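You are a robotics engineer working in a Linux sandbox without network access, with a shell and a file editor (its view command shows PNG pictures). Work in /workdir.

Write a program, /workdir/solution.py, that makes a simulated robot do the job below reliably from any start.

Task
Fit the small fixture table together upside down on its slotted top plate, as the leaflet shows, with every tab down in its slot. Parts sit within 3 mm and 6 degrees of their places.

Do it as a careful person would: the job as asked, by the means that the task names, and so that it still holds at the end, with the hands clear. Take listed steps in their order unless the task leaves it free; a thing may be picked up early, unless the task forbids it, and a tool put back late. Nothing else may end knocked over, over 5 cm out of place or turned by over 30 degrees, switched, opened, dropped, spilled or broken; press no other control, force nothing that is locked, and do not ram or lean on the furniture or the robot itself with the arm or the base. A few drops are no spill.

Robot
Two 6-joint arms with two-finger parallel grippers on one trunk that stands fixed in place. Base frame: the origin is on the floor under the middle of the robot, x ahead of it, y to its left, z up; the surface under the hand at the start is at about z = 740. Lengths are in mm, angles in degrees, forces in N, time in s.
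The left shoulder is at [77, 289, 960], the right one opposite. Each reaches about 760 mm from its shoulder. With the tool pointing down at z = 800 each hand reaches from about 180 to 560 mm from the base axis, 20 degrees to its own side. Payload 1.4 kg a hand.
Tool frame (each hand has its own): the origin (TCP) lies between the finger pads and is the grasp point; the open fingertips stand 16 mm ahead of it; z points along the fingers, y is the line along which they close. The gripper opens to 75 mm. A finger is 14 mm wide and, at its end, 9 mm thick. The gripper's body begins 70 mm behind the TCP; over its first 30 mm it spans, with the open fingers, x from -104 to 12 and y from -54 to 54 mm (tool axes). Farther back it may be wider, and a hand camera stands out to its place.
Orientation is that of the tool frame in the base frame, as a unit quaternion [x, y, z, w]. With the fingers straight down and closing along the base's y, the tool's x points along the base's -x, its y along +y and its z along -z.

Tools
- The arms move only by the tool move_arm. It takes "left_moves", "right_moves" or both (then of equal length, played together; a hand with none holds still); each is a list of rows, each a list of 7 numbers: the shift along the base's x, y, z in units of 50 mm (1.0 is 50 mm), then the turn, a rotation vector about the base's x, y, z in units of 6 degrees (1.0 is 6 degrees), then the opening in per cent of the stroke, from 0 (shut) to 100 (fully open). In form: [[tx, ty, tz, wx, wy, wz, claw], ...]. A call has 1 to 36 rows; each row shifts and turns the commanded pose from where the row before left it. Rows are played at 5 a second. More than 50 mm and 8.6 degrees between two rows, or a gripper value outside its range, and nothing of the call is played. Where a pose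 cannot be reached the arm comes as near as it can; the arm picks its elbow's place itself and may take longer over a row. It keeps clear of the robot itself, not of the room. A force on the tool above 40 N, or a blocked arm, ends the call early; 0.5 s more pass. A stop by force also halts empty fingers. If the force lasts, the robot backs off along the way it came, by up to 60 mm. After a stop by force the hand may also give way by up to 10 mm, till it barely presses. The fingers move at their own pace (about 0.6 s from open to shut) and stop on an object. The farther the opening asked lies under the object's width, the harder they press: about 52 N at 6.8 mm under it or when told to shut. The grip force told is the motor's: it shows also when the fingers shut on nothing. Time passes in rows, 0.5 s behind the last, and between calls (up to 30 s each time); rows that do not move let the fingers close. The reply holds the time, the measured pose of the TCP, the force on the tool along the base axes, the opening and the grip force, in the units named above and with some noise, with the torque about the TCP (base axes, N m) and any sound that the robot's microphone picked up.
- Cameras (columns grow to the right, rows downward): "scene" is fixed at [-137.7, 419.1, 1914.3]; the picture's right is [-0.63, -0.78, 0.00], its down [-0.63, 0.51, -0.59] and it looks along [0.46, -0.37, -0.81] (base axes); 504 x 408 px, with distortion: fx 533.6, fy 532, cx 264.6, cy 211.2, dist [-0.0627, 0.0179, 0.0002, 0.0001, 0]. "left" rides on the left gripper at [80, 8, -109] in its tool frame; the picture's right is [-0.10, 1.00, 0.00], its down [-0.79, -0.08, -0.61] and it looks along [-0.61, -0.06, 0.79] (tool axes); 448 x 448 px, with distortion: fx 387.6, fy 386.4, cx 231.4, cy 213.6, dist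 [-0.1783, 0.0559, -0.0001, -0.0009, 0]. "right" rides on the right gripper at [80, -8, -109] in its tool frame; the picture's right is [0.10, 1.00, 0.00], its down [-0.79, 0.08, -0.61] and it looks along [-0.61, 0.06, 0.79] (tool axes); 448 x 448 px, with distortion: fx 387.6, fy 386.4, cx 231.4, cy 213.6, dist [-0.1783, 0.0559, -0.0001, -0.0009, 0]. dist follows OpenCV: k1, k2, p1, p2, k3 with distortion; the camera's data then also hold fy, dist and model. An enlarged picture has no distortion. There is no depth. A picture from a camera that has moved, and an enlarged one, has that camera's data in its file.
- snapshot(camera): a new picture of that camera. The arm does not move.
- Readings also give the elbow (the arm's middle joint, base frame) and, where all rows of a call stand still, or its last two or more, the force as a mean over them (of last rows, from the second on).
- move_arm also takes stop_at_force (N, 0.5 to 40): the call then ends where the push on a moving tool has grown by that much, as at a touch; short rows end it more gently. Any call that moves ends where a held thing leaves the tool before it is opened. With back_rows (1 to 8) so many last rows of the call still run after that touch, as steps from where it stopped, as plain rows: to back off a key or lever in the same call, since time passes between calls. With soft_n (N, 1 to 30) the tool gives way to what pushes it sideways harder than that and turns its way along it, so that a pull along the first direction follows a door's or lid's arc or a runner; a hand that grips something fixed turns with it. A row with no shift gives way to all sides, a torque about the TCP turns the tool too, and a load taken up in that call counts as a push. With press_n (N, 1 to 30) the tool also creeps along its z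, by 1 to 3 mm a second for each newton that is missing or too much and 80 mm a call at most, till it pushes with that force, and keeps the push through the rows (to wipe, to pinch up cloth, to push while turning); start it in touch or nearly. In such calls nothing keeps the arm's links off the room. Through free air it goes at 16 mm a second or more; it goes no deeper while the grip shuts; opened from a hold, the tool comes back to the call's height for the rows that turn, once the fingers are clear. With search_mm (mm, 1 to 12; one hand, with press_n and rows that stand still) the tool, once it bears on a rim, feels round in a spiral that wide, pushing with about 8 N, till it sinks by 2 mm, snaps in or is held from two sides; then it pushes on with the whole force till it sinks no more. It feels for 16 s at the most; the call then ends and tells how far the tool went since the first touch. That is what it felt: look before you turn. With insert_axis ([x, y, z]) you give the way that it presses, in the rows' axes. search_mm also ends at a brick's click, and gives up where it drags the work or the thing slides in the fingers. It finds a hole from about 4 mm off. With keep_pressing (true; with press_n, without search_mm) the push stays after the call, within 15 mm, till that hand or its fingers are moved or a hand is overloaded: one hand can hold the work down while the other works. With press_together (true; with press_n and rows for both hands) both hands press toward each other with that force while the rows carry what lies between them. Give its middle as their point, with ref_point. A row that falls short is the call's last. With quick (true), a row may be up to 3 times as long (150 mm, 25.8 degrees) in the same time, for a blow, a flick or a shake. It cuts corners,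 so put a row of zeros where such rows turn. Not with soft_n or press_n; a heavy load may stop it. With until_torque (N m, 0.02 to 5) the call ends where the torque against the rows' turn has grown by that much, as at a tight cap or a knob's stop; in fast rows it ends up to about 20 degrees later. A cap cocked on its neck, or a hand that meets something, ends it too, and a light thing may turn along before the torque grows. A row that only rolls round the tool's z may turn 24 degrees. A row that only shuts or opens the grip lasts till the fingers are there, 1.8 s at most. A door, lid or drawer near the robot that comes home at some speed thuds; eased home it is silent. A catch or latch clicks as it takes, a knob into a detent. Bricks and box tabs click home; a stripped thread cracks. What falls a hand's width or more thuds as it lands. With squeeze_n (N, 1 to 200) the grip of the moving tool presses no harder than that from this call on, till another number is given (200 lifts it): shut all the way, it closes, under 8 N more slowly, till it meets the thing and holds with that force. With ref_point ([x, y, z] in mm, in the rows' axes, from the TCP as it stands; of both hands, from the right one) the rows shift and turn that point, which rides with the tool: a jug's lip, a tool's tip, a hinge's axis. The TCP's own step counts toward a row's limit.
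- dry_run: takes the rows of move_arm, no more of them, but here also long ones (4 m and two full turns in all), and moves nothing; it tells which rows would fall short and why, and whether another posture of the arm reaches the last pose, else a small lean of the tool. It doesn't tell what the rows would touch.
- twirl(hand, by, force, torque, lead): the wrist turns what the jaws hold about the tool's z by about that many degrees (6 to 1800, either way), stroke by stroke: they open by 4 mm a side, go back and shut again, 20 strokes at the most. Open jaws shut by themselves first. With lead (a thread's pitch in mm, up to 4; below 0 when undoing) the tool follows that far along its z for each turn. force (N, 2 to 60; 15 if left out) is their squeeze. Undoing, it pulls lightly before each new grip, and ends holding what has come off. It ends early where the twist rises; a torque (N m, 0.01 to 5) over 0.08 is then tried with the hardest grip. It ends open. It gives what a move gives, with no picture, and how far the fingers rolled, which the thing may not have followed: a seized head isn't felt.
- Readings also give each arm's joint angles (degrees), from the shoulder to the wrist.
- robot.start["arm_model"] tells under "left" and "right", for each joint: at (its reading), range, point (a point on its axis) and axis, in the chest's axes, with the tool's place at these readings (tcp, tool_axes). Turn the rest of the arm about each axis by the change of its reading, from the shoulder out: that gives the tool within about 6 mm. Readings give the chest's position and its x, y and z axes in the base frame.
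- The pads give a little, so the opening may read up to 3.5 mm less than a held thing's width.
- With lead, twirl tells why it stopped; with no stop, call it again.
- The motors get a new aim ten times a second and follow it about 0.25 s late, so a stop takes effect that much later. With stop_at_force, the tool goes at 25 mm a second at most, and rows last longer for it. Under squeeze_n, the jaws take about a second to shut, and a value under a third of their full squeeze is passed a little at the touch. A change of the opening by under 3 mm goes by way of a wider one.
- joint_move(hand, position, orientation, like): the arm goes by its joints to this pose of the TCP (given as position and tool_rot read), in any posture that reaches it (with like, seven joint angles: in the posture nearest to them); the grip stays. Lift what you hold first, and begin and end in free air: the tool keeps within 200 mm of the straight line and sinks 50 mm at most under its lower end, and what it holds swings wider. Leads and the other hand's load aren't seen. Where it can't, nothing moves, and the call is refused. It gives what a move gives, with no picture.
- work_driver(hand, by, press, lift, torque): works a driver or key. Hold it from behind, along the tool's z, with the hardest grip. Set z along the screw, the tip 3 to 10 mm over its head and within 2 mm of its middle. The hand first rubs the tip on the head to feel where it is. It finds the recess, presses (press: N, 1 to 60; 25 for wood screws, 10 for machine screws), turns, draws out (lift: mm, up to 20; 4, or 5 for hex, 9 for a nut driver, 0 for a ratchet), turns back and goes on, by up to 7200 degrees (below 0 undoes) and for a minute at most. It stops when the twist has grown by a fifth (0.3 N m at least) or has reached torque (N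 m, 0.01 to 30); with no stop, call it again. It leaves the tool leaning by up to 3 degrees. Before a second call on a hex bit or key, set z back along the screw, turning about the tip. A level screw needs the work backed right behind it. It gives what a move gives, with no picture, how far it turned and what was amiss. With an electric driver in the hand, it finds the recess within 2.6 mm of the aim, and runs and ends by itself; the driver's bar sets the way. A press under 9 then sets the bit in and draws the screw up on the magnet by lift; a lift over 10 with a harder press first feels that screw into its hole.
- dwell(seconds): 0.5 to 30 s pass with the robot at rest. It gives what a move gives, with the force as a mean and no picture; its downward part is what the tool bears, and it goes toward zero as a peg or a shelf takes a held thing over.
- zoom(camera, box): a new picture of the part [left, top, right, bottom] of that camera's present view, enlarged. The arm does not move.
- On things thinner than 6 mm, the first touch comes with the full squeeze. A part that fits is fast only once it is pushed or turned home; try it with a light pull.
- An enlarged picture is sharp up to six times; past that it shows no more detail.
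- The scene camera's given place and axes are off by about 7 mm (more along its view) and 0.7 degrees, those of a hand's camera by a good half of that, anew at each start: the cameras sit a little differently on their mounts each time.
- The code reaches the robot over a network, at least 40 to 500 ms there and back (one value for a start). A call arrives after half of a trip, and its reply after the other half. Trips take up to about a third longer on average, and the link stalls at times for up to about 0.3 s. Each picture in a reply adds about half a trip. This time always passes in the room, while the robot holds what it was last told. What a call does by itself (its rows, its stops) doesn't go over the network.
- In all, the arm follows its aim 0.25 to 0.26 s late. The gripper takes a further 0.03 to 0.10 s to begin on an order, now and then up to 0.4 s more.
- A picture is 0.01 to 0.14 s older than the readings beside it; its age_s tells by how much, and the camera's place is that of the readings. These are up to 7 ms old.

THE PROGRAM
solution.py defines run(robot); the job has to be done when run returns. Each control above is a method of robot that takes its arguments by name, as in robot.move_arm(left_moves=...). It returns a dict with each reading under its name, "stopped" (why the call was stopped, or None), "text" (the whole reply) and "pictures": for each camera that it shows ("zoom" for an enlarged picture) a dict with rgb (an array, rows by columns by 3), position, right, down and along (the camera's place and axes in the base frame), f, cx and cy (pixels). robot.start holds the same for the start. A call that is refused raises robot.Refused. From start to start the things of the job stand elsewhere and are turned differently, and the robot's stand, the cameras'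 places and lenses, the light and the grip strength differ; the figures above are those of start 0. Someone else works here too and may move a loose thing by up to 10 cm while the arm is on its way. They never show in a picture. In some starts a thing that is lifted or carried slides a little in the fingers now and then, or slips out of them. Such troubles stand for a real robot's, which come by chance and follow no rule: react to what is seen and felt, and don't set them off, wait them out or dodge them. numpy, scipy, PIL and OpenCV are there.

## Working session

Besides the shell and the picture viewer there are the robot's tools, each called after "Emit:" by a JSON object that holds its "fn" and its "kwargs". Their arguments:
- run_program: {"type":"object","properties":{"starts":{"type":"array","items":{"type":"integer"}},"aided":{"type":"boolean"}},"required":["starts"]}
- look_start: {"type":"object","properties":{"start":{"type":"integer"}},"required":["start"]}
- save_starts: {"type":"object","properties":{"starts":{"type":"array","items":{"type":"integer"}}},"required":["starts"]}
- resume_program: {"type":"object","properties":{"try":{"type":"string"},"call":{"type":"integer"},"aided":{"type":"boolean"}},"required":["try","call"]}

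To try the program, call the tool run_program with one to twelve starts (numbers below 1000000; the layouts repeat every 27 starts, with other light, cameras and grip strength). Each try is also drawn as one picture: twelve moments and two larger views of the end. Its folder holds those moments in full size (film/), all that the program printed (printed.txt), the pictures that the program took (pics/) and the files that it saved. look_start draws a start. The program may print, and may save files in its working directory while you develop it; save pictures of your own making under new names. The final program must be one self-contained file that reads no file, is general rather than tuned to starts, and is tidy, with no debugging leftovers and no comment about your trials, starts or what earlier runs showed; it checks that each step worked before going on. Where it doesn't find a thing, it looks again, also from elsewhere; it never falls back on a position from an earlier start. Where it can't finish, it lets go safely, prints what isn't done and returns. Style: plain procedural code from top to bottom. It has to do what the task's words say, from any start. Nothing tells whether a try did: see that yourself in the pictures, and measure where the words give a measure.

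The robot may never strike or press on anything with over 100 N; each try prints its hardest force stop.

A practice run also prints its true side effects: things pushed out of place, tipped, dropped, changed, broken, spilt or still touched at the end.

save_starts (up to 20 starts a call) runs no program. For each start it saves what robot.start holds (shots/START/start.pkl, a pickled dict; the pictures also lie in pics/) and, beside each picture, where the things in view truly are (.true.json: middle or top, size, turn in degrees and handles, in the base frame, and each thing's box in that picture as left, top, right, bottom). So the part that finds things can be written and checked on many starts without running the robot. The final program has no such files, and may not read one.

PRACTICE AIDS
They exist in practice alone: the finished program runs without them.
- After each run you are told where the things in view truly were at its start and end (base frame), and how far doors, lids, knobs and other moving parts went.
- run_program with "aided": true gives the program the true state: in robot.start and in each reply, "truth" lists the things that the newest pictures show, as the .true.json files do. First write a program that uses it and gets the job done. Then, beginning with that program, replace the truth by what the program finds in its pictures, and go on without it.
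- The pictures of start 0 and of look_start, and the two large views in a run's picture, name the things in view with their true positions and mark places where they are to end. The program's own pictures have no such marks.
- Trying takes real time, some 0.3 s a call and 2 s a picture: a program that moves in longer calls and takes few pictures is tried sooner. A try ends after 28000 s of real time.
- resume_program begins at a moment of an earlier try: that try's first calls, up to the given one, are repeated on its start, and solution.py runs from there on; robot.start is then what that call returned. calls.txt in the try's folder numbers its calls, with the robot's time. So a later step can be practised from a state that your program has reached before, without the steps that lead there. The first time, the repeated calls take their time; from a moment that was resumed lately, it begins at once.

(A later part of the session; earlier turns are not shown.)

```bash
cd /workdir; cat src/20_vision.py src/25_find.py
```

```text
# ---------------------------------------------------------------- pictures
def project(pic, points):
    """Pixels of points given in the camera's frame."""
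    depth = np.maximum(points[..., 2], 1.0)
    x, y = np.clip(points[..., 0] / depth, -1.3, 1.3), np.clip(points[..., 1] / depth, -1.3, 1.3)
    k1, k2, p1, p2, k3 = pic.get("dist", np.zeros(5))
    r2 = x * x + y * y
    gain = 1 + r2 * (k1 + r2 * (k2 + r2 * k3))
    u = x * gain + 2 * p1 * x * y + p2 * (r2 + 2 * x * x)
    v = y * gain + 2 * p2 * x * y + p1 * (r2 + 2 * y * y)
    return np.stack([pic["f"] * u + pic["cx"], pic.get("fy", pic["f"]) * v + pic["cy"]], -1)


def rays(pic, pixels):
    """Directions, in the camera's frame, in which these pixels look."""
    K = np.array([[pic["f"], 0, pic["cx"]], [0, pic.get("fy", pic["f"]), pic["cy"]], [0, 0, 1]])
    flat = cv2.undistortPoints(np.array(pixels, float).reshape(-1, 1, 2), K, np.array(pic.get("dist", np.zeros(5))))
    return np.c_[flat[:, 0], np.ones(len(flat))]


def on_plane(pic, camera, pixels, z):
    """Points at the height z that these pixels show."""
    way = rays(pic, pixels) @ camera[:3, :3].T
    return camera[:3, 3] + way * ((z - camera[2, 3]) / np.minimum(way[:, 2], -1e-3))[:, None]


def sample(image, pixels, order=1):
    return map_coordinates(image, [pixels[..., 1], pixels[..., 0]], order=order, mode="nearest")


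def gripper_mask(arm, pic, opening):
    """The pixels that the gripper hides from its own camera."""
    mask = np.zeros(pic["rgb"].shape[:2], np.uint8)
    to_camera = inv(true_mount(arm))
    solids = [[(x, y, z) for x in (-20, 8) for y in np.linspace(-1, 1, 8) * max(54, opening / 2 + 30) for z in (-61, -85)]]
    for s in (-1, 1):
        for low, high in zip(FINGER[:-1], FINGER[1:]):
            solids.append([(x, s * (opening / 2 + y), z) for z, back, front, thick in (low, high)
                           for x in (back, front) for y in (0, thick)])
    for corners in solids:
        pixels = project(pic, carry(to_camera, corners))
        cv2.fillConvexPoly(mask, cv2.convexHull(pixels.round().astype(np.int32)), 1)
    return cv2.dilate(mask, np.ones((9, 9), np.uint8)) > 0


def prepare(pic, arm, opening):
    """Adds the smoothed colours, their gradients and the gripper's mask to a picture."""
    colours = cv2.GaussianBlur(np.sqrt(pic["rgb"].astype(np.float32) + 10), (0, 0), 0.7) * 20
    pic["colours"] = np.moveaxis(colours, 2, 0)
    soft = cv2.GaussianBlur(colours, (0, 0), 1.3)
    gx, gy = cv2.Sobel(soft, -1, 1, 0) / 8, cv2.Sobel(soft, -1, 0, 1) / 8
    pic["slopes"] = np.dstack([gx[..., 0], gy[..., 0], (gx * gx).mean(2), (gx * gy).mean(2), (gy * gy).mean(2)])
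    pic["hidden"] = gripper_mask(arm, pic, opening) if arm else np.zeros(colours.shape[:2], bool)
    return pic


# ---------------------------------------------------------------- edge models
# An edge model has a row for each point on an edge: the point, the edge's direction, the way
# across it, and 1 where the picture is known to get brighter that way (else 0).
def line(a, b, across, step, signed=0):
    a, b = np.array(a, float), np.array(b, float)
    length = np.linalg.norm(b - a)
    count = max(2, int(round(length / step)))
    share = (np.arange(count) + 0.5) / count
    return np.c_[a + share[:, None] * (b - a), np.tile(np.r_[(b - a) / length, across, signed], (count, 1))]


def rectangle(x, y, z, long_x, long_y, step, outward=1, signed=0, trim=0.8):
    a, b, rows = long_x / 2, long_y / 2, []
    for s in (-1, 1):
        rows.append(line((x + s * a, y - b + trim, z), (x + s * a, y + b - trim, z), (s * outward, 0, 0), step, signed))
        rows.append(line((x - a + trim, y + s * b, z), (x + a - trim, y + s * b, z), (0, s * outward, 0), step, signed))
    return np.vstack(rows)


def moved(T, model):
    return np.c_[carry(T, model[:, :3]), model[:, 3:6] @ T[:3, :3].T, model[:, 6:9] @ T[:3, :3].T, model[:, 9]]


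def plate_model():
    rows = [rectangle(0, 0, 0, *PLATE[:2], 9, outward=-1, signed=1)]
    for sheet in SHEETS.values():
        for x, y, yaw in sheet["places"]:
            for s in (-1, 1):
                slot = rectangle(s * sheet["tab_at"], 0, 0, sheet["tab"] + 0.4, SLOT, 5, signed=1, trim=1.2)
                rows.append(moved(shift(x, y, 0, yaw), slot))
    for x, y in HOLES:
        for angle in np.arange(12) * np.pi / 6:
            c, s = np.cos(angle), np.sin(angle)
            rows.append([[x + HOLE_R * c, y + HOLE_R * s, 0, -s, c, 0, c, s, 0, 1]])
    return np.vstack(rows)


PLATE_MODEL = plate_model()


def top_model(kind, step=4):
    """The outline of a part's upper face."""
    if kind == "leg":
        return np.vstack([rectangle(0, 0, 0, LEG, LEG, step / 2, outward=-1, trim=3.5),
                          rectangle(0, 0, 0, LEG - 2 * LEG_WALL, LEG - 2 * LEG_WALL, step / 2, signed=1, trim=2)])
    sheet = SHEETS[kind]
    cuts = [-sheet["length"] / 2] + [x + s * (SLOT / 2 + 1.0) for x in sheet["notches"] for s in (-1, 1)]
    cuts.append(sheet["length"] / 2)
    return np.vstack([rectangle((a + b) / 2, 0, 0, b - a, 4.6 if sheet["notches"] else 5.1, step, outward=-1, trim=1.0)
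                      for a, b in zip(cuts[::2], cuts[1::2])])


def box_of(kind, T):
    """A part as a box: the pose of its middle and its half sizes."""
    size = (LEG, LEG, LEG_HIGH) if kind == "leg" else (SHEETS[kind]["length"], THICK, BODY)
    return T @ shift(0, 0, -size[2] / 2), np.array(size) / 2


def unblocked(points, eye, boxes, margin=1.2):
    """Which points the eye sees past these boxes."""
    free = np.ones(len(points), bool)
    for T, half in boxes:
        a, b = carry(inv(T), points), carry(inv(T), eye)
        with np.errstate(divide="ignore", invalid="ignore"):
            t = (np.array([-1, 1])[:, None, None] * (half + margin) - a) / (b - a)
        free &= np.maximum(t.min(0).max(1), 0) > np.minimum(t.max(0).min(1), 1)
    return free


def in_sight(pic, pixels, border=4):
    rows, columns = pic["hidden"].shape
    inside = (pixels >= border).all(-1) & (pixels < [columns - border, rows - border]).all(-1)
    return inside & ~sample(pic["hidden"], pixels, 0)


def edge_pixels(pic, T, model):
    """Pixels of a model at the pose T (camera frame), the normals there, and how the pixels follow the pose."""
    points = model[:, :3]
    pixels = project(pic, carry(T, points))
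    along = project(pic, carry(T, points + 0.1 * model[:, 3:6])) - pixels
    normal = along[:, ::-1] * [1, -1] / (np.linalg.norm(along, axis=1)[:, None] + 1e-9)
    across = project(pic, carry(T, points + 0.1 * model[:, 6:9])) - pixels
    normal *= np.where((across * normal).sum(1) < 0, -1, 1)[:, None]
    follow = np.stack([project(pic, carry(T @ turn(0.01 * e), points)) - pixels for e in np.eye(6)], 2) / 0.01
    return pixels, normal, follow


def search(pic, T, model, spans):
    """Tries shifts and turns of the model about its origin; spans holds the values for each of the six."""
    pixels, normal, follow = edge_pixels(pic, T, model)
    tries = np.array(list(itertools.product(*spans)), np.float32)
    nx, ny = normal.T.astype(np.float32)
    rows, columns = pic["hidden"].shape
    slopes = np.where(pic["hidden"][..., None], 0, pic["slopes"])
    slopes[[0, -1]] = slopes[:, [0, -1]] = 0
    scores = []
    for chunk in np.array_split(tries, len(tries) // 500 + 1):
        u = np.clip(pixels[:, 0] + chunk @ follow[:, 0].T + 0.5, 0, columns - 1).astype(int)
        v = np.clip(pixels[:, 1] + chunk @ follow[:, 1].T + 0.5, 0, rows - 1).astype(int)
        g = slopes[v, u]
        either = np.sqrt(np.maximum(g[..., 2] * nx * nx + 2 * g[..., 3] * nx * ny + g[..., 4] * ny * ny, 0))
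        sideways = np.sqrt(np.maximum(g[..., 2] + g[..., 4] - either ** 2, 0))
        strength = np.where(model[:, 9] > 0, g[..., 0] * nx + g[..., 1] * ny, either)
        scores.append(np.sqrt(np.clip(strength - sideways, 0, 16)).sum(1))
    return T @ turn(tries[np.concatenate(scores).argmax()])


def find_edges(pic, pixels, normal, signed, reach):
    """How far along each normal the nearest clear edge lies, and whether there is one."""
    steps = np.arange(-reach - 1, reach + 1.01, 0.5)
    spots = pixels[:, None] + steps[None, :, None] * normal[:, None]
    along = normal[:, None, ::-1] * [1, -1]
    profile = np.array([sample(c, spots - along) + sample(c, spots + along) for c in pic["colours"]]) / 2
    slope = 2 * gaussian_filter1d(profile, 1.0, axis=2, order=1, mode="nearest")
    strength = np.where(signed[:, None] > 0, slope[0], np.sqrt((slope ** 2).mean(0)))
    peaks = (strength[:, 1:-1] >= strength[:, :-2]) & (strength[:, 1:-1] > strength[:, 2:]) & (strength[:, 1:-1] > 2.5)
    merit = peaks * np.sqrt(np.abs(strength[:, 1:-1])) * np.exp(-(steps[1:-1] / reach) ** 2)
    k, i = merit.argmax(1) + 1, np.arange(len(pixels))
    a, b, c = strength[i, k - 1], strength[i, k], strength[i, k + 1]
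    return steps[k] + 0.25 * (a - c) / np.minimum(a - 2 * b + c, -1e-6), merit.max(1) > 0


def refine(pic, T, model, prior, spread, reaches=(4, 3, 2, 2)):
    """Pulls the pose T (camera frame) onto the picture's edges, kept near prior by spread.

    Returns the pose, the share of the model's visible points that lie on an edge, their number,
    and how uncertain each of the pose's six numbers is left."""
    weights = np.diag(1 / np.array(spread, float) ** 2)
    for reach in reaches:
        pixels, normal, follow = edge_pixels(pic, T, model)
        seen = in_sight(pic, pixels)
        if seen.sum() < 4:
            return prior, 0.0, 0, np.array(spread, float)
        miss, found = find_edges(pic, pixels[seen], normal[seen], model[seen, 9], reach)
        J = np.einsum("ij,ijk->ik", normal[seen], follow[seen])
        x, back = np.zeros(6), twist(inv(T) @ prior)
        for scale in (reach / 2, reach / 4, 0.5, 0.5):
            w = found / (1 + ((miss - J @ x) / scale) ** 2) / 0.8 ** 2
            H = J.T @ (w[:, None] * J) + weights
            x = np.linalg.solve(H, J.T @ (w * miss) + weights @ back)
        T = T @ turn(x)
    good = found & (np.abs(miss - J @ x) < 1.0)
    return T, good.mean(), int(good.sum()), np.sqrt(np.diag(np.linalg.inv(H)))


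def span(reach, step):
    return np.arange(-reach, reach + step / 2, step) if reach else [0.0]


# ---------------------------------------------------------------- finding things
def lay_flat(pic, z, step, channel):
    """One colour of a picture laid on the level z (rows along y), what of it is seen, and its first corner."""
    camera = pic["camera"]
    spots = on_plane(pic, camera, np.mgrid[0:449:16, 0:449:16].reshape(2, -1).T, z)
    spots = spots[np.linalg.norm(spots - camera[:3, 3], axis=1) < 620]
    low, high = spots.min(0)[:2], spots.max(0)[:2]
    y, x = np.mgrid[low[1]:high[1]:step, low[0]:high[0]:step]
    pixels = project(pic, carry(inv(camera), np.dstack([x, y, np.full_like(x, z)])))
    values = cv2.remap(pic["colours"][channel], pixels.astype(np.float32), None, cv2.INTER_LINEAR,
                       borderMode=cv2.BORDER_REPLICATE)
    return values, in_sight(pic, pixels), low


def band_pass(image, seen, fine, coarse):
    weight = seen.astype(np.float32)
    near, far = (cv2.GaussianBlur(image * weight, (0, 0), s) / (cv2.GaussianBlur(weight, (0, 0), s) + 1e-3)
                 for s in (fine, coarse))
    return (near - far) * weight


def plate_pattern(yaw, step, size):
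    """The plate seen from above: 1 on the steel, 0 in its openings and around it."""
    y, x = (np.mgrid[:3 * size, :3 * size] - (3 * size - 1) / 2) * step / 3
    c, s = np.cos(np.radians(yaw)), np.sin(np.radians(yaw))
    x, y = np.abs(c * x + s * y), np.abs(c * y - s * x)
    steel = (x < PLATE[0] / 2) & (y < PLATE[1] / 2)
    for a, b in HOLES[(HOLES >= 0).all(1)]:
        steel &= np.hypot(x - a, y - b) > HOLE_R
    for sheet in SHEETS.values():
        for a, b, turned in sheet["places"]:
            along, across = (y, x - a) if turned else (x, y - b)
            steel &= (np.abs(along - sheet["tab_at"]) > sheet["tab"] / 2) | (np.abs(across) > SLOT / 2)
    return cv2.resize(steel.astype(np.float32), (size, size), interpolation=cv2.INTER_AREA)


def find_plate(pic):
    """The plate's pose in the camera's frame, or None."""
    step, size = 2.5, 131
    red, seen, low = lay_flat(pic, BENCH + PLATE[2], step, 0)
    marks = np.pad(np.tanh(band_pass(red, seen, 1, 4) / 12), size // 2)
    pattern, guesses = band_pass(plate_pattern(0, step, size), np.ones((size, size)), 1.3, 4), []
    for yaw, scale in itertools.product(range(0, 180, 4), (0.94, 1, 1.06)):
        turned = cv2.warpAffine(pattern, cv2.getRotationMatrix2D((size // 2, size // 2), -yaw, scale), (size, size))
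        _, score, _, at = cv2.minMaxLoc(cv2.matchTemplate(marks, turned, cv2.TM_CCORR))
        guesses.append((score / scale, yaw, scale, at))
    for _, yaw, scale, at in sorted(guesses, reverse=True)[:6]:
        T = inv(pic["camera"]) @ shift(*(low + step * np.array(at)), BENCH + PLATE[2], yaw)
        T[:3, 3] /= scale
        T = search(pic, T, PLATE_MODEL[::2], [span(3, 1.5), span(3, 1.5), span(8, 8), span(4, 4), span(4, 4), span(2, 2)])
        T, share, count, _ = refine(pic, T, PLATE_MODEL, T, [20, 20, 20, 5, 5, 5], (6, 5, 4, 3, 2, 2))
        if share > 0.7 and count > 130:
            return T
    return None


def find_fingertips(arm, pics):
    """Directions in which the camera sees the open fingers' tips; the fingers stay dark in all pictures."""
    bright, tips = cv2.GaussianBlur(np.max([pic["rgb"].max(2) for pic in pics], 0), (0, 0), 0.7), []
    expected = project(pics[0], carry(inv(arm["mount"]), FINGERTIPS))
    for u, v in expected.round().astype(int) - 40:
        patch = bright[v:v + 111, u:u + 81]
        dark = patch < 0.6 * np.percentile(patch, 6) + 0.4 * np.percentile(patch[:12], 10)
        labels = cv2.connectedComponents(cv2.morphologyEx(np.uint8(dark), cv2.MORPH_OPEN, np.ones((3, 3))))[1]
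        finger = labels == np.bincount(labels[-1], dark[-1]).argmax()
        row = finger.any(1).argmax()
        if not 0 < row < 85 or finger[row + 2].sum() > 14:
            return None
        tips.append((u + np.flatnonzero(finger[row + 2]).mean(), v + row - 0.5))
    apart = np.diff(tips, axis=0) - np.diff(expected, axis=0)
    return rays(pics[0], tips)[:, :2] if (np.abs(apart) < [28, 7]).all() else None


def peaks(score, least, apart):
    """Rows and columns of the highest places of a map, best first."""
    tops = (score > least) & (score == cv2.dilate(score, np.ones(apart, np.uint8)))
    return sorted(zip(*np.nonzero(tops)), key=lambda at: -score[at])


def fit_top(pic, kind, T, reach, boxes=(), height=1.5):
    """Fits a part's upper face near the pose T. Returns its pose and the share of its outline that was met."""
    model = top_model(kind)
    model = model[unblocked(carry(T, model[:, :3]), pic["camera"][:3, 3], boxes)]
    prior = inv(pic["camera"]) @ T
    if in_sight(pic, project(pic, carry(prior, model[:, :3]))).sum() < 0.5 * len(top_model(kind)):
        return None, 0.0
    if kind == "leg":
        spans, spread = [span(reach, 1), span(reach, 1), [0], [0], [0], span(6, 3)], [5, 5, height, 0.3, 0.3, 10]
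    else:
        spans, spread = [[0], span(reach, 0.5), [0], [0], [0], span(1.5, 0.5)], [3, 5, height, 0.2, 0.3, 3]
    seen, share, _, _ = refine(pic, search(pic, prior, model, spans), model, prior, spread, (2, 2, 2))
    return pic["camera"] @ seen, share


def leg_guesses(pic):
    """Places where a picture shows something like the bright rim and the dark mouth of a leg."""
    step, size = 1.6, 25
    blue, seen, low = lay_flat(pic, BENCH + LEG_HIGH, step, 2)
    blue = np.log(cv2.GaussianBlur(blue, (0, 0), 0.6))
    y, x = (np.mgrid[:size, :size] - size // 2) * step
    yaws, scores = range(0, 90, 10), []
    for yaw in np.radians(yaws):
        sides = []
        for angle in yaw + np.arange(4) * np.pi / 2:
            out, along = x * np.cos(angle) + y * np.sin(angle), y * np.cos(angle) - x * np.sin(angle)
            rim, mouth = ((np.abs(out - at) < 1.3) & (np.abs(along) < at - 2) for at in (LEG / 2 - 1.2, LEG / 2 - 6.5))
            sides.append(cv2.filter2D(blue, -1, np.float32(rim / rim.sum() - mouth / mouth.sum())))
        scores.append(np.min(sides, 0))
    best = np.max(scores, 0) * cv2.erode(seen.astype(np.uint8), np.ones((17, 17), np.uint8), borderValue=0)
    return [(best[at], shift(*(low + step * np.array(at[::-1])), BENCH + LEG_HIGH, yaws[np.argmax(scores, 0)[at]]))
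            for at in peaks(best, 0.16, (17, 17))[:8]]


def leg_is_plain(pic, T):
    """Whether the picture shows an even, dark body under the rim at T."""
    eye = carry(inv(T), pic["camera"][:3, 3])
    axis = np.abs(eye[:2]).argmax()
    face = grid((np.sign(eye[axis]) * LEG / 2,) * 2, (-9, 9), (-70, -12), step=4)[:, [axis, 1 - axis, 2]]
    pixels = project(pic, carry(inv(pic["camera"]) @ T, face))
    red = sample(pic["colours"][0], pixels[in_sight(pic, pixels)])
    return len(red) < 10 or np.percentile(red, 80) < 1.16 * np.percentile(red, 20)


def nearest_views(pics, point, count):
    """The pictures that show a point from nearest."""
    seeing = [pic for pic in pics if in_sight(pic, project(pic, carry(inv(pic["camera"]), [point])), 10)[0]]
    return sorted(seeing, key=lambda pic: np.linalg.norm(pic["camera"][:3, 3] - point))[:count]


def find_legs(pics):
    """The poses of the legs that stand on the bench in these pictures, the surest first."""
    legs = []
    guesses = [guess for pic in pics for guess in leg_guesses(pic) if leg_is_plain(pic, guess[1])]
    for _, T in sorted(guesses, key=lambda guess: -guess[0]):
        if all(np.linalg.norm(T[:2, 3] - leg[:2, 3]) > LEG - 4 for leg in legs):
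            boxes = [box_of("leg", leg) for leg in legs]
            fits = [fit_top(pic, "leg", T, 5, boxes) for pic in nearest_views(pics, T[:3, 3], 3)]
            fits = sorted([fit for fit in fits if fit[0] is not None], key=lambda fit: -fit[1])
            if fits and fits[0][1] > 0.6 and np.mean([fit[1] for fit in fits]) > 0.5:
                legs.append(level(fits[0][0], BENCH + LEG_HIGH))
    return legs


def ridge(image, step):
    """By what share a strip as wide as a sheet, running along the rows, outshines both its sides."""
    middle, apart = cv2.blur(image, (3, 2 * int(1.5 / step) + 1)), int(round(6 / step))
    return 1 - np.maximum(np.roll(middle, apart, 0), np.roll(middle, -apart, 0)) / np.maximum(middle, 1)


def sheet_guesses(pic):
    """Places where a picture shows a long bright strip at the height of a sheet in its rack."""
    step = 2.0
    blue, seen, low = lay_flat(pic, RACK_TOP, step, 2)
    size, guesses = int(np.hypot(*blue.shape)), []
    seen = cv2.erode(seen.astype(np.uint8), np.ones((7, 7), np.uint8), borderValue=0)
    for yaw in range(-88, 90, 4):
        A = cv2.getRotationMatrix2D((blue.shape[1] / 2, blue.shape[0] / 2), yaw, 1)
        A[:, 2] += (size - np.array(blue.shape[::-1])) / 2
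        strips = np.clip(ridge(cv2.warpAffine(blue, A, (size, size)), step), -0.05, 0.25)
        score = cv2.blur(strips * cv2.warpAffine(seen, A, (size, size)), (int(80 / step), 1))
        for row, column in peaks(score, 0.13, (7, 61)):
            spot = cv2.invertAffineTransform(A) @ [column, row, 1]
            guesses.append((score[row, column], shift(*(low + step * spot), RACK_TOP, yaw)))
    return guesses


def strip_profile(pic, T, boxes):
    """The bright strip near the pose T: its pose, and its brightness along it (NaN where it can't be told)."""
    across, along = np.mgrid[-20:21, -240:241]
    points = carry(T, np.dstack([along, across, 0 * along]))
    pixels = project(pic, carry(inv(pic["camera"]), points))
    seen = in_sight(pic, pixels[20]) & (np.linalg.norm(points[20] - pic["camera"][:3, 3], axis=1) < 700)
    seen &= unblocked(points[20], pic["camera"][:3, 3], boxes, 5)
    core = seen & (np.abs(along[0]) < 60)
    if core.sum() < 50:
        return None, None
    patch = sample(pic["colours"][2], pixels)
    strips, columns = np.clip(ridge(patch, 1), -0.05, 0.4), np.arange(481)
    lines = list(itertools.product(span(6, 0.5), span(0.05, 0.005)))
    rows = np.array([20 + offset + slope * along[0] for offset, slope in lines])
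    scores = map_coordinates(strips, [rows, columns + 0 * rows], order=1)
    best = (np.maximum(scores, 0) * seen * np.exp(-(along[0] / 120) ** 2)).sum(1).argmax()
    if np.median(scores[best][core]) < 0.16:
        return None, np.where(seen, 0.0, np.nan)
    middle, left, right = (np.mean([map_coordinates(patch, [rows[best] + side + d, columns], order=1, mode="nearest")
                                    for d in (-1, 0, 1)], 0) for side in (0, -6, 6))
    top = np.percentile(middle[core], 60)
    seen &= np.minimum(left, right) < 0.9 * top
    return T @ shift(0, lines[best][0], 0, np.degrees(lines[best][1])), np.where(seen, np.minimum(middle / top, 1.08), np.nan)


def sheet_scores(profile):
    """How well each kind of sheet, with its middle at each place, explains a strip's brightness."""
    scores = []
    for sheet in SHEETS.values():
        half = sheet["length"] / 2
        score = np.convolve(np.nan_to_num(np.clip(profile - 0.85, -0.2, 0.05)), np.ones(int(sheet["length"])), "same") / 25
        for s in (-1, 1):
            inside, outside = (np.mean([np.roll(profile, -int(s * (half + side * d))) for d in (1.5, 2.5, 3.5, 4.5)], 0)
                               for side in (-1, 1))
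            score += np.nan_to_num(np.minimum(inside - outside, 0.2))
        for x in sheet["notches"]:
            notch, beside = (np.mean([np.roll(profile, -int(round(x + d))) for d in ds], 0)
                             for ds in ((-2, -1, 0, 1, 2), (-10, -8, 8, 10)))
            score += np.nan_to_num(np.minimum(beside - notch, 0.15) - 0.03)
        scores.append(score)
    return cv2.blur(np.array(scores), (3, 1))


def find_sheets(pics, boxes):
    """The sheets that stand in their racks in these pictures: for each, its score and pose as each kind."""
    sheets, tried = [], []
    for _, T in sorted([guess for pic in pics for guess in sheet_guesses(pic)], key=lambda guess: -guess[0]):
        if any((np.abs(carry(inv(other), T[:3, 3])[:2]) < [reach, 22]).all() for other, reach in tried):
            continue
        views = [(np.linalg.norm(pic["camera"][:3, 3] - T[:3, 3]), *strip_profile(pic, T, boxes))
                 for pic in nearest_views(pics, T[:3, 3], 4)]
        views = [view for view in views if view[2] is not None]
        good = [view for view in views if view[1] is not None]
        tried.append((T, 40))
        if good and 2 * len(good) >= len(views) + (len(views) == 2):
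            scores = sum(sheet_scores(profile) / distance ** 3 for distance, _, profile in good)
            scores = scores[:, 150:331] / sum(1 / view[0] ** 3 for view in good)
            if scores.max() > 0.2:
                sheets.append({kind: (row.max(), good[0][1] @ shift(row.argmax() - 90, 0, 0)) for kind, row in zip(SHEETS, scores)})
                kind = list(SHEETS)[scores.max(1).argmax()]
                tried.append((sheets[-1][kind][1], SHEETS[kind]["length"] / 2 + 40))
    return sheets


def sort_sheets(sheets, kinds):
    """Gives these kinds to the sheets that suit them best. Returns the kinds and poses of those that were found."""
    scores = np.array([[sheet[kind][0] for kind in kinds] for sheet in sheets]).reshape(len(sheets), len(kinds))
    return [(kinds[j], sheets[i][kinds[j]][1]) for i, j in zip(*linear_sum_assignment(-scores))
            if scores[i, j] > max(0.2, max(score for score, _ in sheets[i].values()) - 0.15)]


def place_sheet(pic, kind, expected, boxes):
    """The pose of a sheet that is expected in its rack, or None if the picture doesn't show it there."""
    T, profile = strip_profile(pic, expected, boxes)
    if T is None:
        return None
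    scores = dict(zip(SHEETS, sheet_scores(profile)[:, 222:259]))
    if scores[kind].max() < max(0.2, np.max(list(scores.values())) - 0.15):
        return None
    return T @ shift(scores[kind].argmax() - 18, 0, 0)
```

```bash
cd /workdir; cat src/30_motion.py src/40_survey.py
```

```text
# ---------------------------------------------------------------- room for the hand
def hand_points(opening):
    """Points on the fingers, the gripper's body and the camera, in the tool's frame."""
    points = [grid((-104, 12), (-54, 54), (-62, -62), step=12), grid((72, 102), (-21, 21), (-134, -104), step=10),
              grid((12, 72), (-8, 8), (-112, -112), step=12)]
    for z in np.linspace(FINGER[0, 0], FINGER[-1, 0], 20):
        back, front, thick = (np.interp(z, FINGER[:, 0], FINGER[:, i]) for i in (1, 2, 3))
        finger = grid((back, front), (opening / 2, opening / 2 + thick), (z, z))
        points += [finger, finger * [1, -1, 1]]
    return np.vstack(points)


def part_points(kind):
    """Points on a part, in its own frame."""
    if kind == "leg":
        return grid((-LEG / 2, LEG / 2), (-LEG / 2, LEG / 2), (-LEG_HIGH, 0), step=16)
    return grid((-SHEETS[kind]["length"] / 2, SHEETS[kind]["length"] / 2), (0, 0), (-BODY - TAB, 0), step=10)


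def gap(points, boxes):
    """The least distance from the points to the boxes."""
    return min([np.linalg.norm(np.maximum(np.abs(carry(inv(T), points)) - half, 0), axis=1).min()
                for T, half in boxes] + [np.inf])


def in_hand(arm):
    """The held part's pose in the tool's frame."""
    return true_mount(arm) @ arm["held"]["seen"]


def way_up(arm, T, points):
    """Joint angles from the tool pose T straight up, till these points are above all things or the reach ends."""
    way, missing = [], TRAVEL_HEIGHT - carry(T, points)[:, 2].min()
    for height in np.linspace(0, max(missing, 0), int(max(missing, 0) // 25) + 2 * (missing > 0) + (missing <= 0)):
        q = joints_for(arm, shift(0, 0, height) @ T)
        if way and slack(arm, q) < 2:
            break
        way.append(q)
    return way


def lifted(arm, q, points):
    """The joint angles q with the shoulder raised till these points are above all things."""
    q = q.copy()
    while carry(true_pose(arm, q), points)[:, 2].min() < TRAVEL_HEIGHT - 2 and q[1] > -30:
        q[1], q[3] = q[1] - 1, max(q[3], min(q[3] + 1, 82))
    return q


# ---------------------------------------------------------------- moving
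def play(job, arm, rows, **options):
    """Plays rows of [shift in mm, turn in degrees] with the arm's present opening."""
    claw = min(100.0, 100 * arm["opening"] / WIDE_OPEN)
    rows = [[*map(float, np.array(row) / [50, 50, 50, 6, 6, 6]), float(claw)] for row in rows]
    for first in range(0, len(rows), 36):
        job["reply"] = job["robot"].move_arm(**{arm["side"] + "_moves": rows[first:first + 36]}, **options)
        if job["reply"]["stopped"]:
            arm["aim"] = joints_now(job, arm)
            raise Mishap(f"the {arm['side']} arm was stopped: {job['reply']['stopped']}")


def joints_now(job, arm):
    q = inverse(arm, read_pose(job["reply"], arm["side"]))
    return np.array(job["reply"][arm["side"] + "_joint angles"])[JOINTS] if q is None else q


def where(job, arm):
    """The tool's true pose now."""
    return true_pose(arm, joints_now(job, arm))


def opening_now(job, arm):
    return job["reply"][arm["side"] + "_gripper_width"]


def step_between(A, B):
    return np.r_[B[:3, 3] - A[:3, 3], twist(B @ inv(A))[3:]]


def steer(job, arm, keys, rest=0, speed=40):
    """Takes the joints' aim through the keys: joint angles, each with the least number of rows to spend on it."""
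    rows, last = [], forward(arm, arm["aim"])[0]
    for q, count in keys:
        start = arm["aim"]
        while True:
            poses = [last] + [forward(arm, start + (q - start) * (i + 1) / count)[0] for i in range(count)]
            steps = np.array([step_between(A, B) for A, B in zip(poses, poses[1:])])
            if (np.linalg.norm(steps.reshape(-1, 2, 3), axis=2) <= [speed, 8.4]).all():
                break
            count += 1
        rows += list(steps)
        arm["aim"], last = q, poses[-1]
    play(job, arm, rows + [np.zeros(6)] * rest)


def loaded(arm, q, force=(0, 0, 0), at=(0, 0, 0), torque=(0, 0, 0)):
    """The aim at which the soft joints rest at q, carry the held part and push with a force at a point of it."""
    T, points, axes = forward(arm, q)
    torques = axes @ torque
    if arm["held"]:
        part = T @ in_hand(arm)
        for point, push in (((0, 0, -18), (0, 0, 9.81 * MASS[arm["held"]["kind"]])), (at, force)):
            torques = torques + np.cross(axes, (carry(part, point) - points) / 1000) @ push
    return q + np.degrees(torques / STIFFNESS)


def aim_for(arm, T, **push):
    q = joints_for(arm, T)
    if slack(arm, q) < -3:
        raise Mishap(f"a pose is out of the {arm['side']} arm's reach")
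    return loaded(arm, q, **push)


def settle(job, arm, T, gain=0.6):
    """Learns from an arm that rests in free air how far its aim has to lead for the tool to be at T."""
    arm["aim"] = arm["aim"] - gain * (joints_for(arm, T) - joints_now(job, arm))


def travel(job, arm, T, opening=None):
    """Up, across above all things, and straight down to the tool pose T; the fingers take a new opening up there."""
    opening = arm["opening"] if opening is None else opening
    points = hand_points(max(opening, opening_now(job, arm)))[::3]
    if arm["held"]:
        points = np.vstack([points, carry(in_hand(arm), part_points(arm["held"]["kind"]))])
    aim_for(arm, T)
    up, down = way_up(arm, where(job, arm), points), way_up(arm, T, points)[::-1]
    up[0] = joints_now(job, arm)
    count = int(np.abs(down[0] - up[-1]).max() // 7) + 2
    across = [lifted(arm, q, points) for q in np.linspace(up[-1], down[0], count)]
    keys = [(loaded(arm, q), 1) for q in up[1:] + across + down]
    if arm["held"]:
        keys[0], keys[-1] = (keys[0][0], 3), (keys[-1][0], 3)
    if opening != arm["opening"] and len(up) > 1:
        steer(job, arm, keys[:len(up)])
        keys = keys[len(up):]
    arm["opening"] = opening
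    steer(job, arm, keys, rest=1)
    settle(job, arm, T)


def set_claw(job, arm, opening):
    arm["opening"] = opening
    play(job, arm, [np.zeros(6)])


def outward(arm):
    return 1 if arm["side"] == "left" else -1


def fan_pose(arm, heading, radius, z, tilt):
    """A tool pose at this distance from the arm's base, facing away from it; the heading counts outward."""
    return shift(*arm["points"][0][:2], 0, outward(arm) * heading) @ tool_pose(radius, 0, z, 0, tilt)


def park(job, arm):
    if not arm["parked"]:
        travel(job, arm, fan_pose(arm, 40, 260, 980, 0))
    arm["parked"] = True


def take_turn(job, arm):
    """Gets the other arm out of this one's way."""
    for other in job["arms"]:
        if other is not arm:
            park(job, other)
    arm["parked"] = False


def look(job, arm):
    """A picture from the hand, with the joints' readings and the camera's pose by the arm's model."""
    pic = job["robot"].snapshot(camera=arm["side"])["pictures"][arm["side"]]
    prepare(pic, arm, opening_now(job, arm))
    pic["side"], pic["joints"] = arm["side"], inverse(arm, camera_pose(pic) @ inv(arm["mount"]))
    if pic["joints"] is None:
        pic["joints"] = joints_now(job, arm)
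    pic["camera"] = true_pose(arm, pic["joints"]) @ true_mount(arm)
    return pic


# ---------------------------------------------------------------- looking round
def within_reach(arm, T):
    """The tool pose T, drawn towards the arm as far as need be."""
    back = shift(0, 0, 0, bearing(arm, T[:3, 3]))[:3, 0]
    for distance in range(0, 300, 15):
        if slack(arm, joints_for(arm, shift(*(-distance * back)) @ T)) > 5:
            return shift(*(-distance * back)) @ T
    return None


def fan_views(job, arm, second):
    """Pictures of all the bench that an arm reaches; the second round looks from other places."""
    take_turn(job, arm)
    views = [(heading, 160, 1040, 11) for heading in (20, 0, -20, -40, -60)]
    views += [(heading, 320, 1040, 14) for heading in (-30, -10, 10)]
    pics = []
    for heading, radius, z, tilt in views:
        travel(job, arm, fan_pose(arm, heading + 10 * second, radius, z, tilt), WIDE_OPEN if second else 0.0)
        pics.append(look(job, arm))
    return pics


def sight_plate(job, arm, pic):
    """Notes where a picture shows the plate, if it does."""
    seen = find_plate(pic)
    if seen is None:
        return False
    if job["plate"] is None:
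        job["plate"] = level(pic["camera"] @ seen, BENCH + PLATE[2])
    if (pic["camera"] @ seen)[:3, 0] @ job["plate"][:3, 0] < 0:
        seen = seen @ shift(0, 0, 0, 180)
    arm["sights"].append((pic["joints"], joint_load(arm, pic["joints"]), seen))
    return True


def calibrate(job):
    """Fits the plate's place and both arms' errors to all sights of the plate."""
    def misses(x):
        plate, out = shift(x[0], x[1], BENCH + PLATE[2], x[2]), [x[3:]]
        for arm, errors in zip(job["arms"], x[3:].reshape(2, -1) * ERROR_SPREAD):
            mount = arm["mount"] @ turn(errors[16:])
            if arm["tips"] is not None:
                tips = carry(inv(mount), FINGERTIPS)
                out.append(np.ravel(tips[:, :2] / tips[:, 2:] - arm["tips"]) / 0.002)
            for q, load, seen in arm["sights"]:
                camera = model_pose(arm, q, load, errors) @ mount
                spread = np.array([0.5, 0.5, 0.7, 0.25, 0.25, 0.15]) * max(1, np.linalg.norm(seen[:3, 3]) / 280) ** 2
                out.append(twist(inv(plate) @ camera @ seen) / spread)
        return np.concatenate(out)
    first = np.r_[job["plate"][:2, 3], yaw_of(job["plate"]), np.ravel([arm["errors"] / ERROR_SPREAD for arm in job["arms"]])]
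    x = least_squares(misses, first, method="lm", max_nfev=200).x
    job["plate"] = shift(x[0], x[1], BENCH + PLATE[2], x[2])
    for arm, errors in zip(job["arms"], x[3:].reshape(2, -1) * ERROR_SPREAD):
        arm["errors"] = errors


def study_plate(job, arm):
    """Looks at the plate from several sides, to learn the arm's errors."""
    take_turn(job, arm)
    pics = []
    for heading, back, z, tilt in ((0, 80, 920, 10), (0, 130, 885, 35), (-65, 50, 885, 12), (-30, 40, 885, 28),
                                   (30, 40, 885, 28), (65, 50, 885, 12)):
        middle = job["plate"][:3, 3]
        T = within_reach(arm, shift(*middle[:2], 0, bearing(arm, middle) + heading) @ tool_pose(-back, 0, z, 0, tilt))
        if T is not None:
            travel(job, arm, T, WIDE_OPEN)
            pics.append(look(job, arm))
            if sight_plate(job, arm, pics[-1]) and len(arm["sights"]) < 4:
                calibrate(job)
    if len(pics) > 2:
        arm["tips"] = find_fingertips(arm, pics)
    calibrate(job)


def bare_spots(job, pics):
    """Places on the bench around which some picture shows nothing but the bench's own colour."""
    step = 8
    cells = np.mgrid[150:720:step, -640:640:step].transpose(1, 2, 0)
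    points = np.dstack([cells, np.full(cells.shape[:2], BENCH)])
    around = np.abs(carry(inv(job["plate"]), points)[..., :2]) - np.array(PLATE[:2]) / 2
    around = (around.max(2) > 12) & (around.max(2) < 60)
    bare = np.zeros(cells.shape[:2], bool)
    for side in HANDS:
        views = []
        for pic in [pic for pic in pics if pic["side"] == side]:
            pixels = project(pic, carry(inv(pic["camera"]), points))
            red, green, blue = (np.log(sample(colour, pixels)) for colour in pic["colours"])
            views.append((np.dstack([red - green, blue - green, green / 7]), in_sight(pic, pixels)))
        known = np.vstack([tints[seen & around] for tints, seen in views] + [np.zeros((0, 3))])
        for tints, seen in views if len(known) else []:
            bare |= seen & (np.abs(tints - np.median(known, 0)) < 0.045).all(2)
    disc = cv2.getStructuringElement(cv2.MORPH_ELLIPSE, (11, 11))
    bare = cv2.erode(bare.astype(np.uint8), disc, borderValue=0) > 0
    return cells[::3, ::3][bare[::3, ::3]].astype(float)


def off_plate(job, T):
    return (np.abs(carry(inv(job["plate"]), T[:3, 3])[:2]) > np.array(PLATE[:2]) / 2 + 12).any()


def take_stock(job, pics):
    """Lists the loose parts that these pictures show; True if none is missing."""
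    legs = [T for T in find_legs(pics) if off_plate(job, T)]
    legs.sort(key=lambda T: sum(np.linalg.norm(T[:3, 3] - spot) < 20 for spot in job["missed"]))
    sheets = find_sheets(pics, [box_of("leg", T) for T in legs] + fitted_boxes(job))
    sheets = [sheet for sheet in sheets if off_plate(job, sheet["cross rib"][1])]
    kinds = [kind for kind in SHEETS for _ in free_seats(job, kind)]
    found = [("leg", T) for T in legs[:len(free_seats(job, "leg"))]] + sort_sheets(sheets, kinds)
    complete = len(found) == len(kinds) + len(free_seats(job, "leg"))
    job["loose"] = [part for part in job["loose"] if part["seat"] is not None]
    job["loose"] += [dict(kind=kind, pose=T, seat=None, onward=False) for kind, T in found]
    for part in job["loose"]:
        if part["kind"] != "leg" and part["seat"] is None and all(
                gap([part["pose"][:3, 3]], [box_of("long rib", groove)]) > 15 for groove in job["grooves"]):
            job["grooves"].append(part["pose"])
    job["bare"] = bare_spots(job, pics)
    return complete


def survey(job):
    """Finds the plate and the loose parts, and on the first time the arms' errors."""
    pics = []
    for second in (False, True):
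        for arm in sorted(job["arms"], key=lambda arm: arm["parked"]):
            views = fan_views(job, arm, second)
            pics += views
            if len(arm["sights"]) < 5:
                for pic in views:
                    sight_plate(job, arm, pic)
                if job["plate"] is not None:
                    calibrate(job)
                    study_plate(job, arm)
        if all(len(arm["sights"]) >= 5 for arm in job["arms"]):
            for pic in pics:
                arm = job["arms"][HANDS.index(pic["side"])]
                pic["camera"] = true_pose(arm, pic["joints"]) @ true_mount(arm)
            if take_stock(job, pics) or second:
                return
    raise Mishap("the plate was not found")


def see_plate(job, arm, pic):
    """Sets the plate, with what stands in it, where a picture shows it; False if it doesn't show it well."""
    eye, plate = pic["camera"][:3, 3], level(job["plate"], BENCH + PLATE[2])
    boxes = [box_of(part["kind"], plate @ part["seat"]) for part in job["fitted"]] + loose_boxes(job)
    if arm["held"]:
        boxes.append(box_of(arm["held"]["kind"], pic["camera"] @ arm["held"]["seen"]))
    model = moved(plate, PLATE_MODEL)
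    rows = [model[unblocked(model[:, :3], eye, boxes, 2.5)]]
    for i, part in enumerate(job["fitted"]):
        if part["kind"] != "leg":
            top = moved(plate @ part["seat"], top_model(part["kind"], 6))
            rows.append(top[unblocked(top[:, :3], eye, boxes[:i] + boxes[i + 1:], -0.3)
                            & unblocked(top[:, :3] + [0, 0, 3], eye, boxes, 2)])
    pivot = shift(*(pic["camera"] @ inv(true_mount(arm)))[:2, 3], BENCH + 25)
    model, prior = moved(inv(pivot), np.vstack(rows)), inv(pic["camera"]) @ pivot
    model = model[in_sight(pic, project(pic, carry(prior, model[:, :3])), -60)]
    for reach, turned, least in ((5, 0, 45), (20, 6, 70)):
        if len(model) < least:
            break
        spans = [span(reach, 1 + reach // 20)] * 2 + [span(2, 2), [0], [0], span(turned, 1.5)]
        seen, share, count, doubt = refine(pic, search(pic, prior, model[::2], spans), model, prior,
                                           [reach, reach, 1.3, 0.25, 0.25, 0.5 + turned])
        NOTE(job, "plate" + "?" * (not (share > 0.6 and count > least and doubt[:3].max() < 1.1)), pic, seen, model, "%.2f %d" % (share, count), twist(inv(prior) @ seen), doubt[:3])
        if share > 0.6 and count > least and doubt[:3].max() < 1.1:
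            job["plate"] = pic["camera"] @ seen @ inv(pivot) @ plate
            return True
    return False
```

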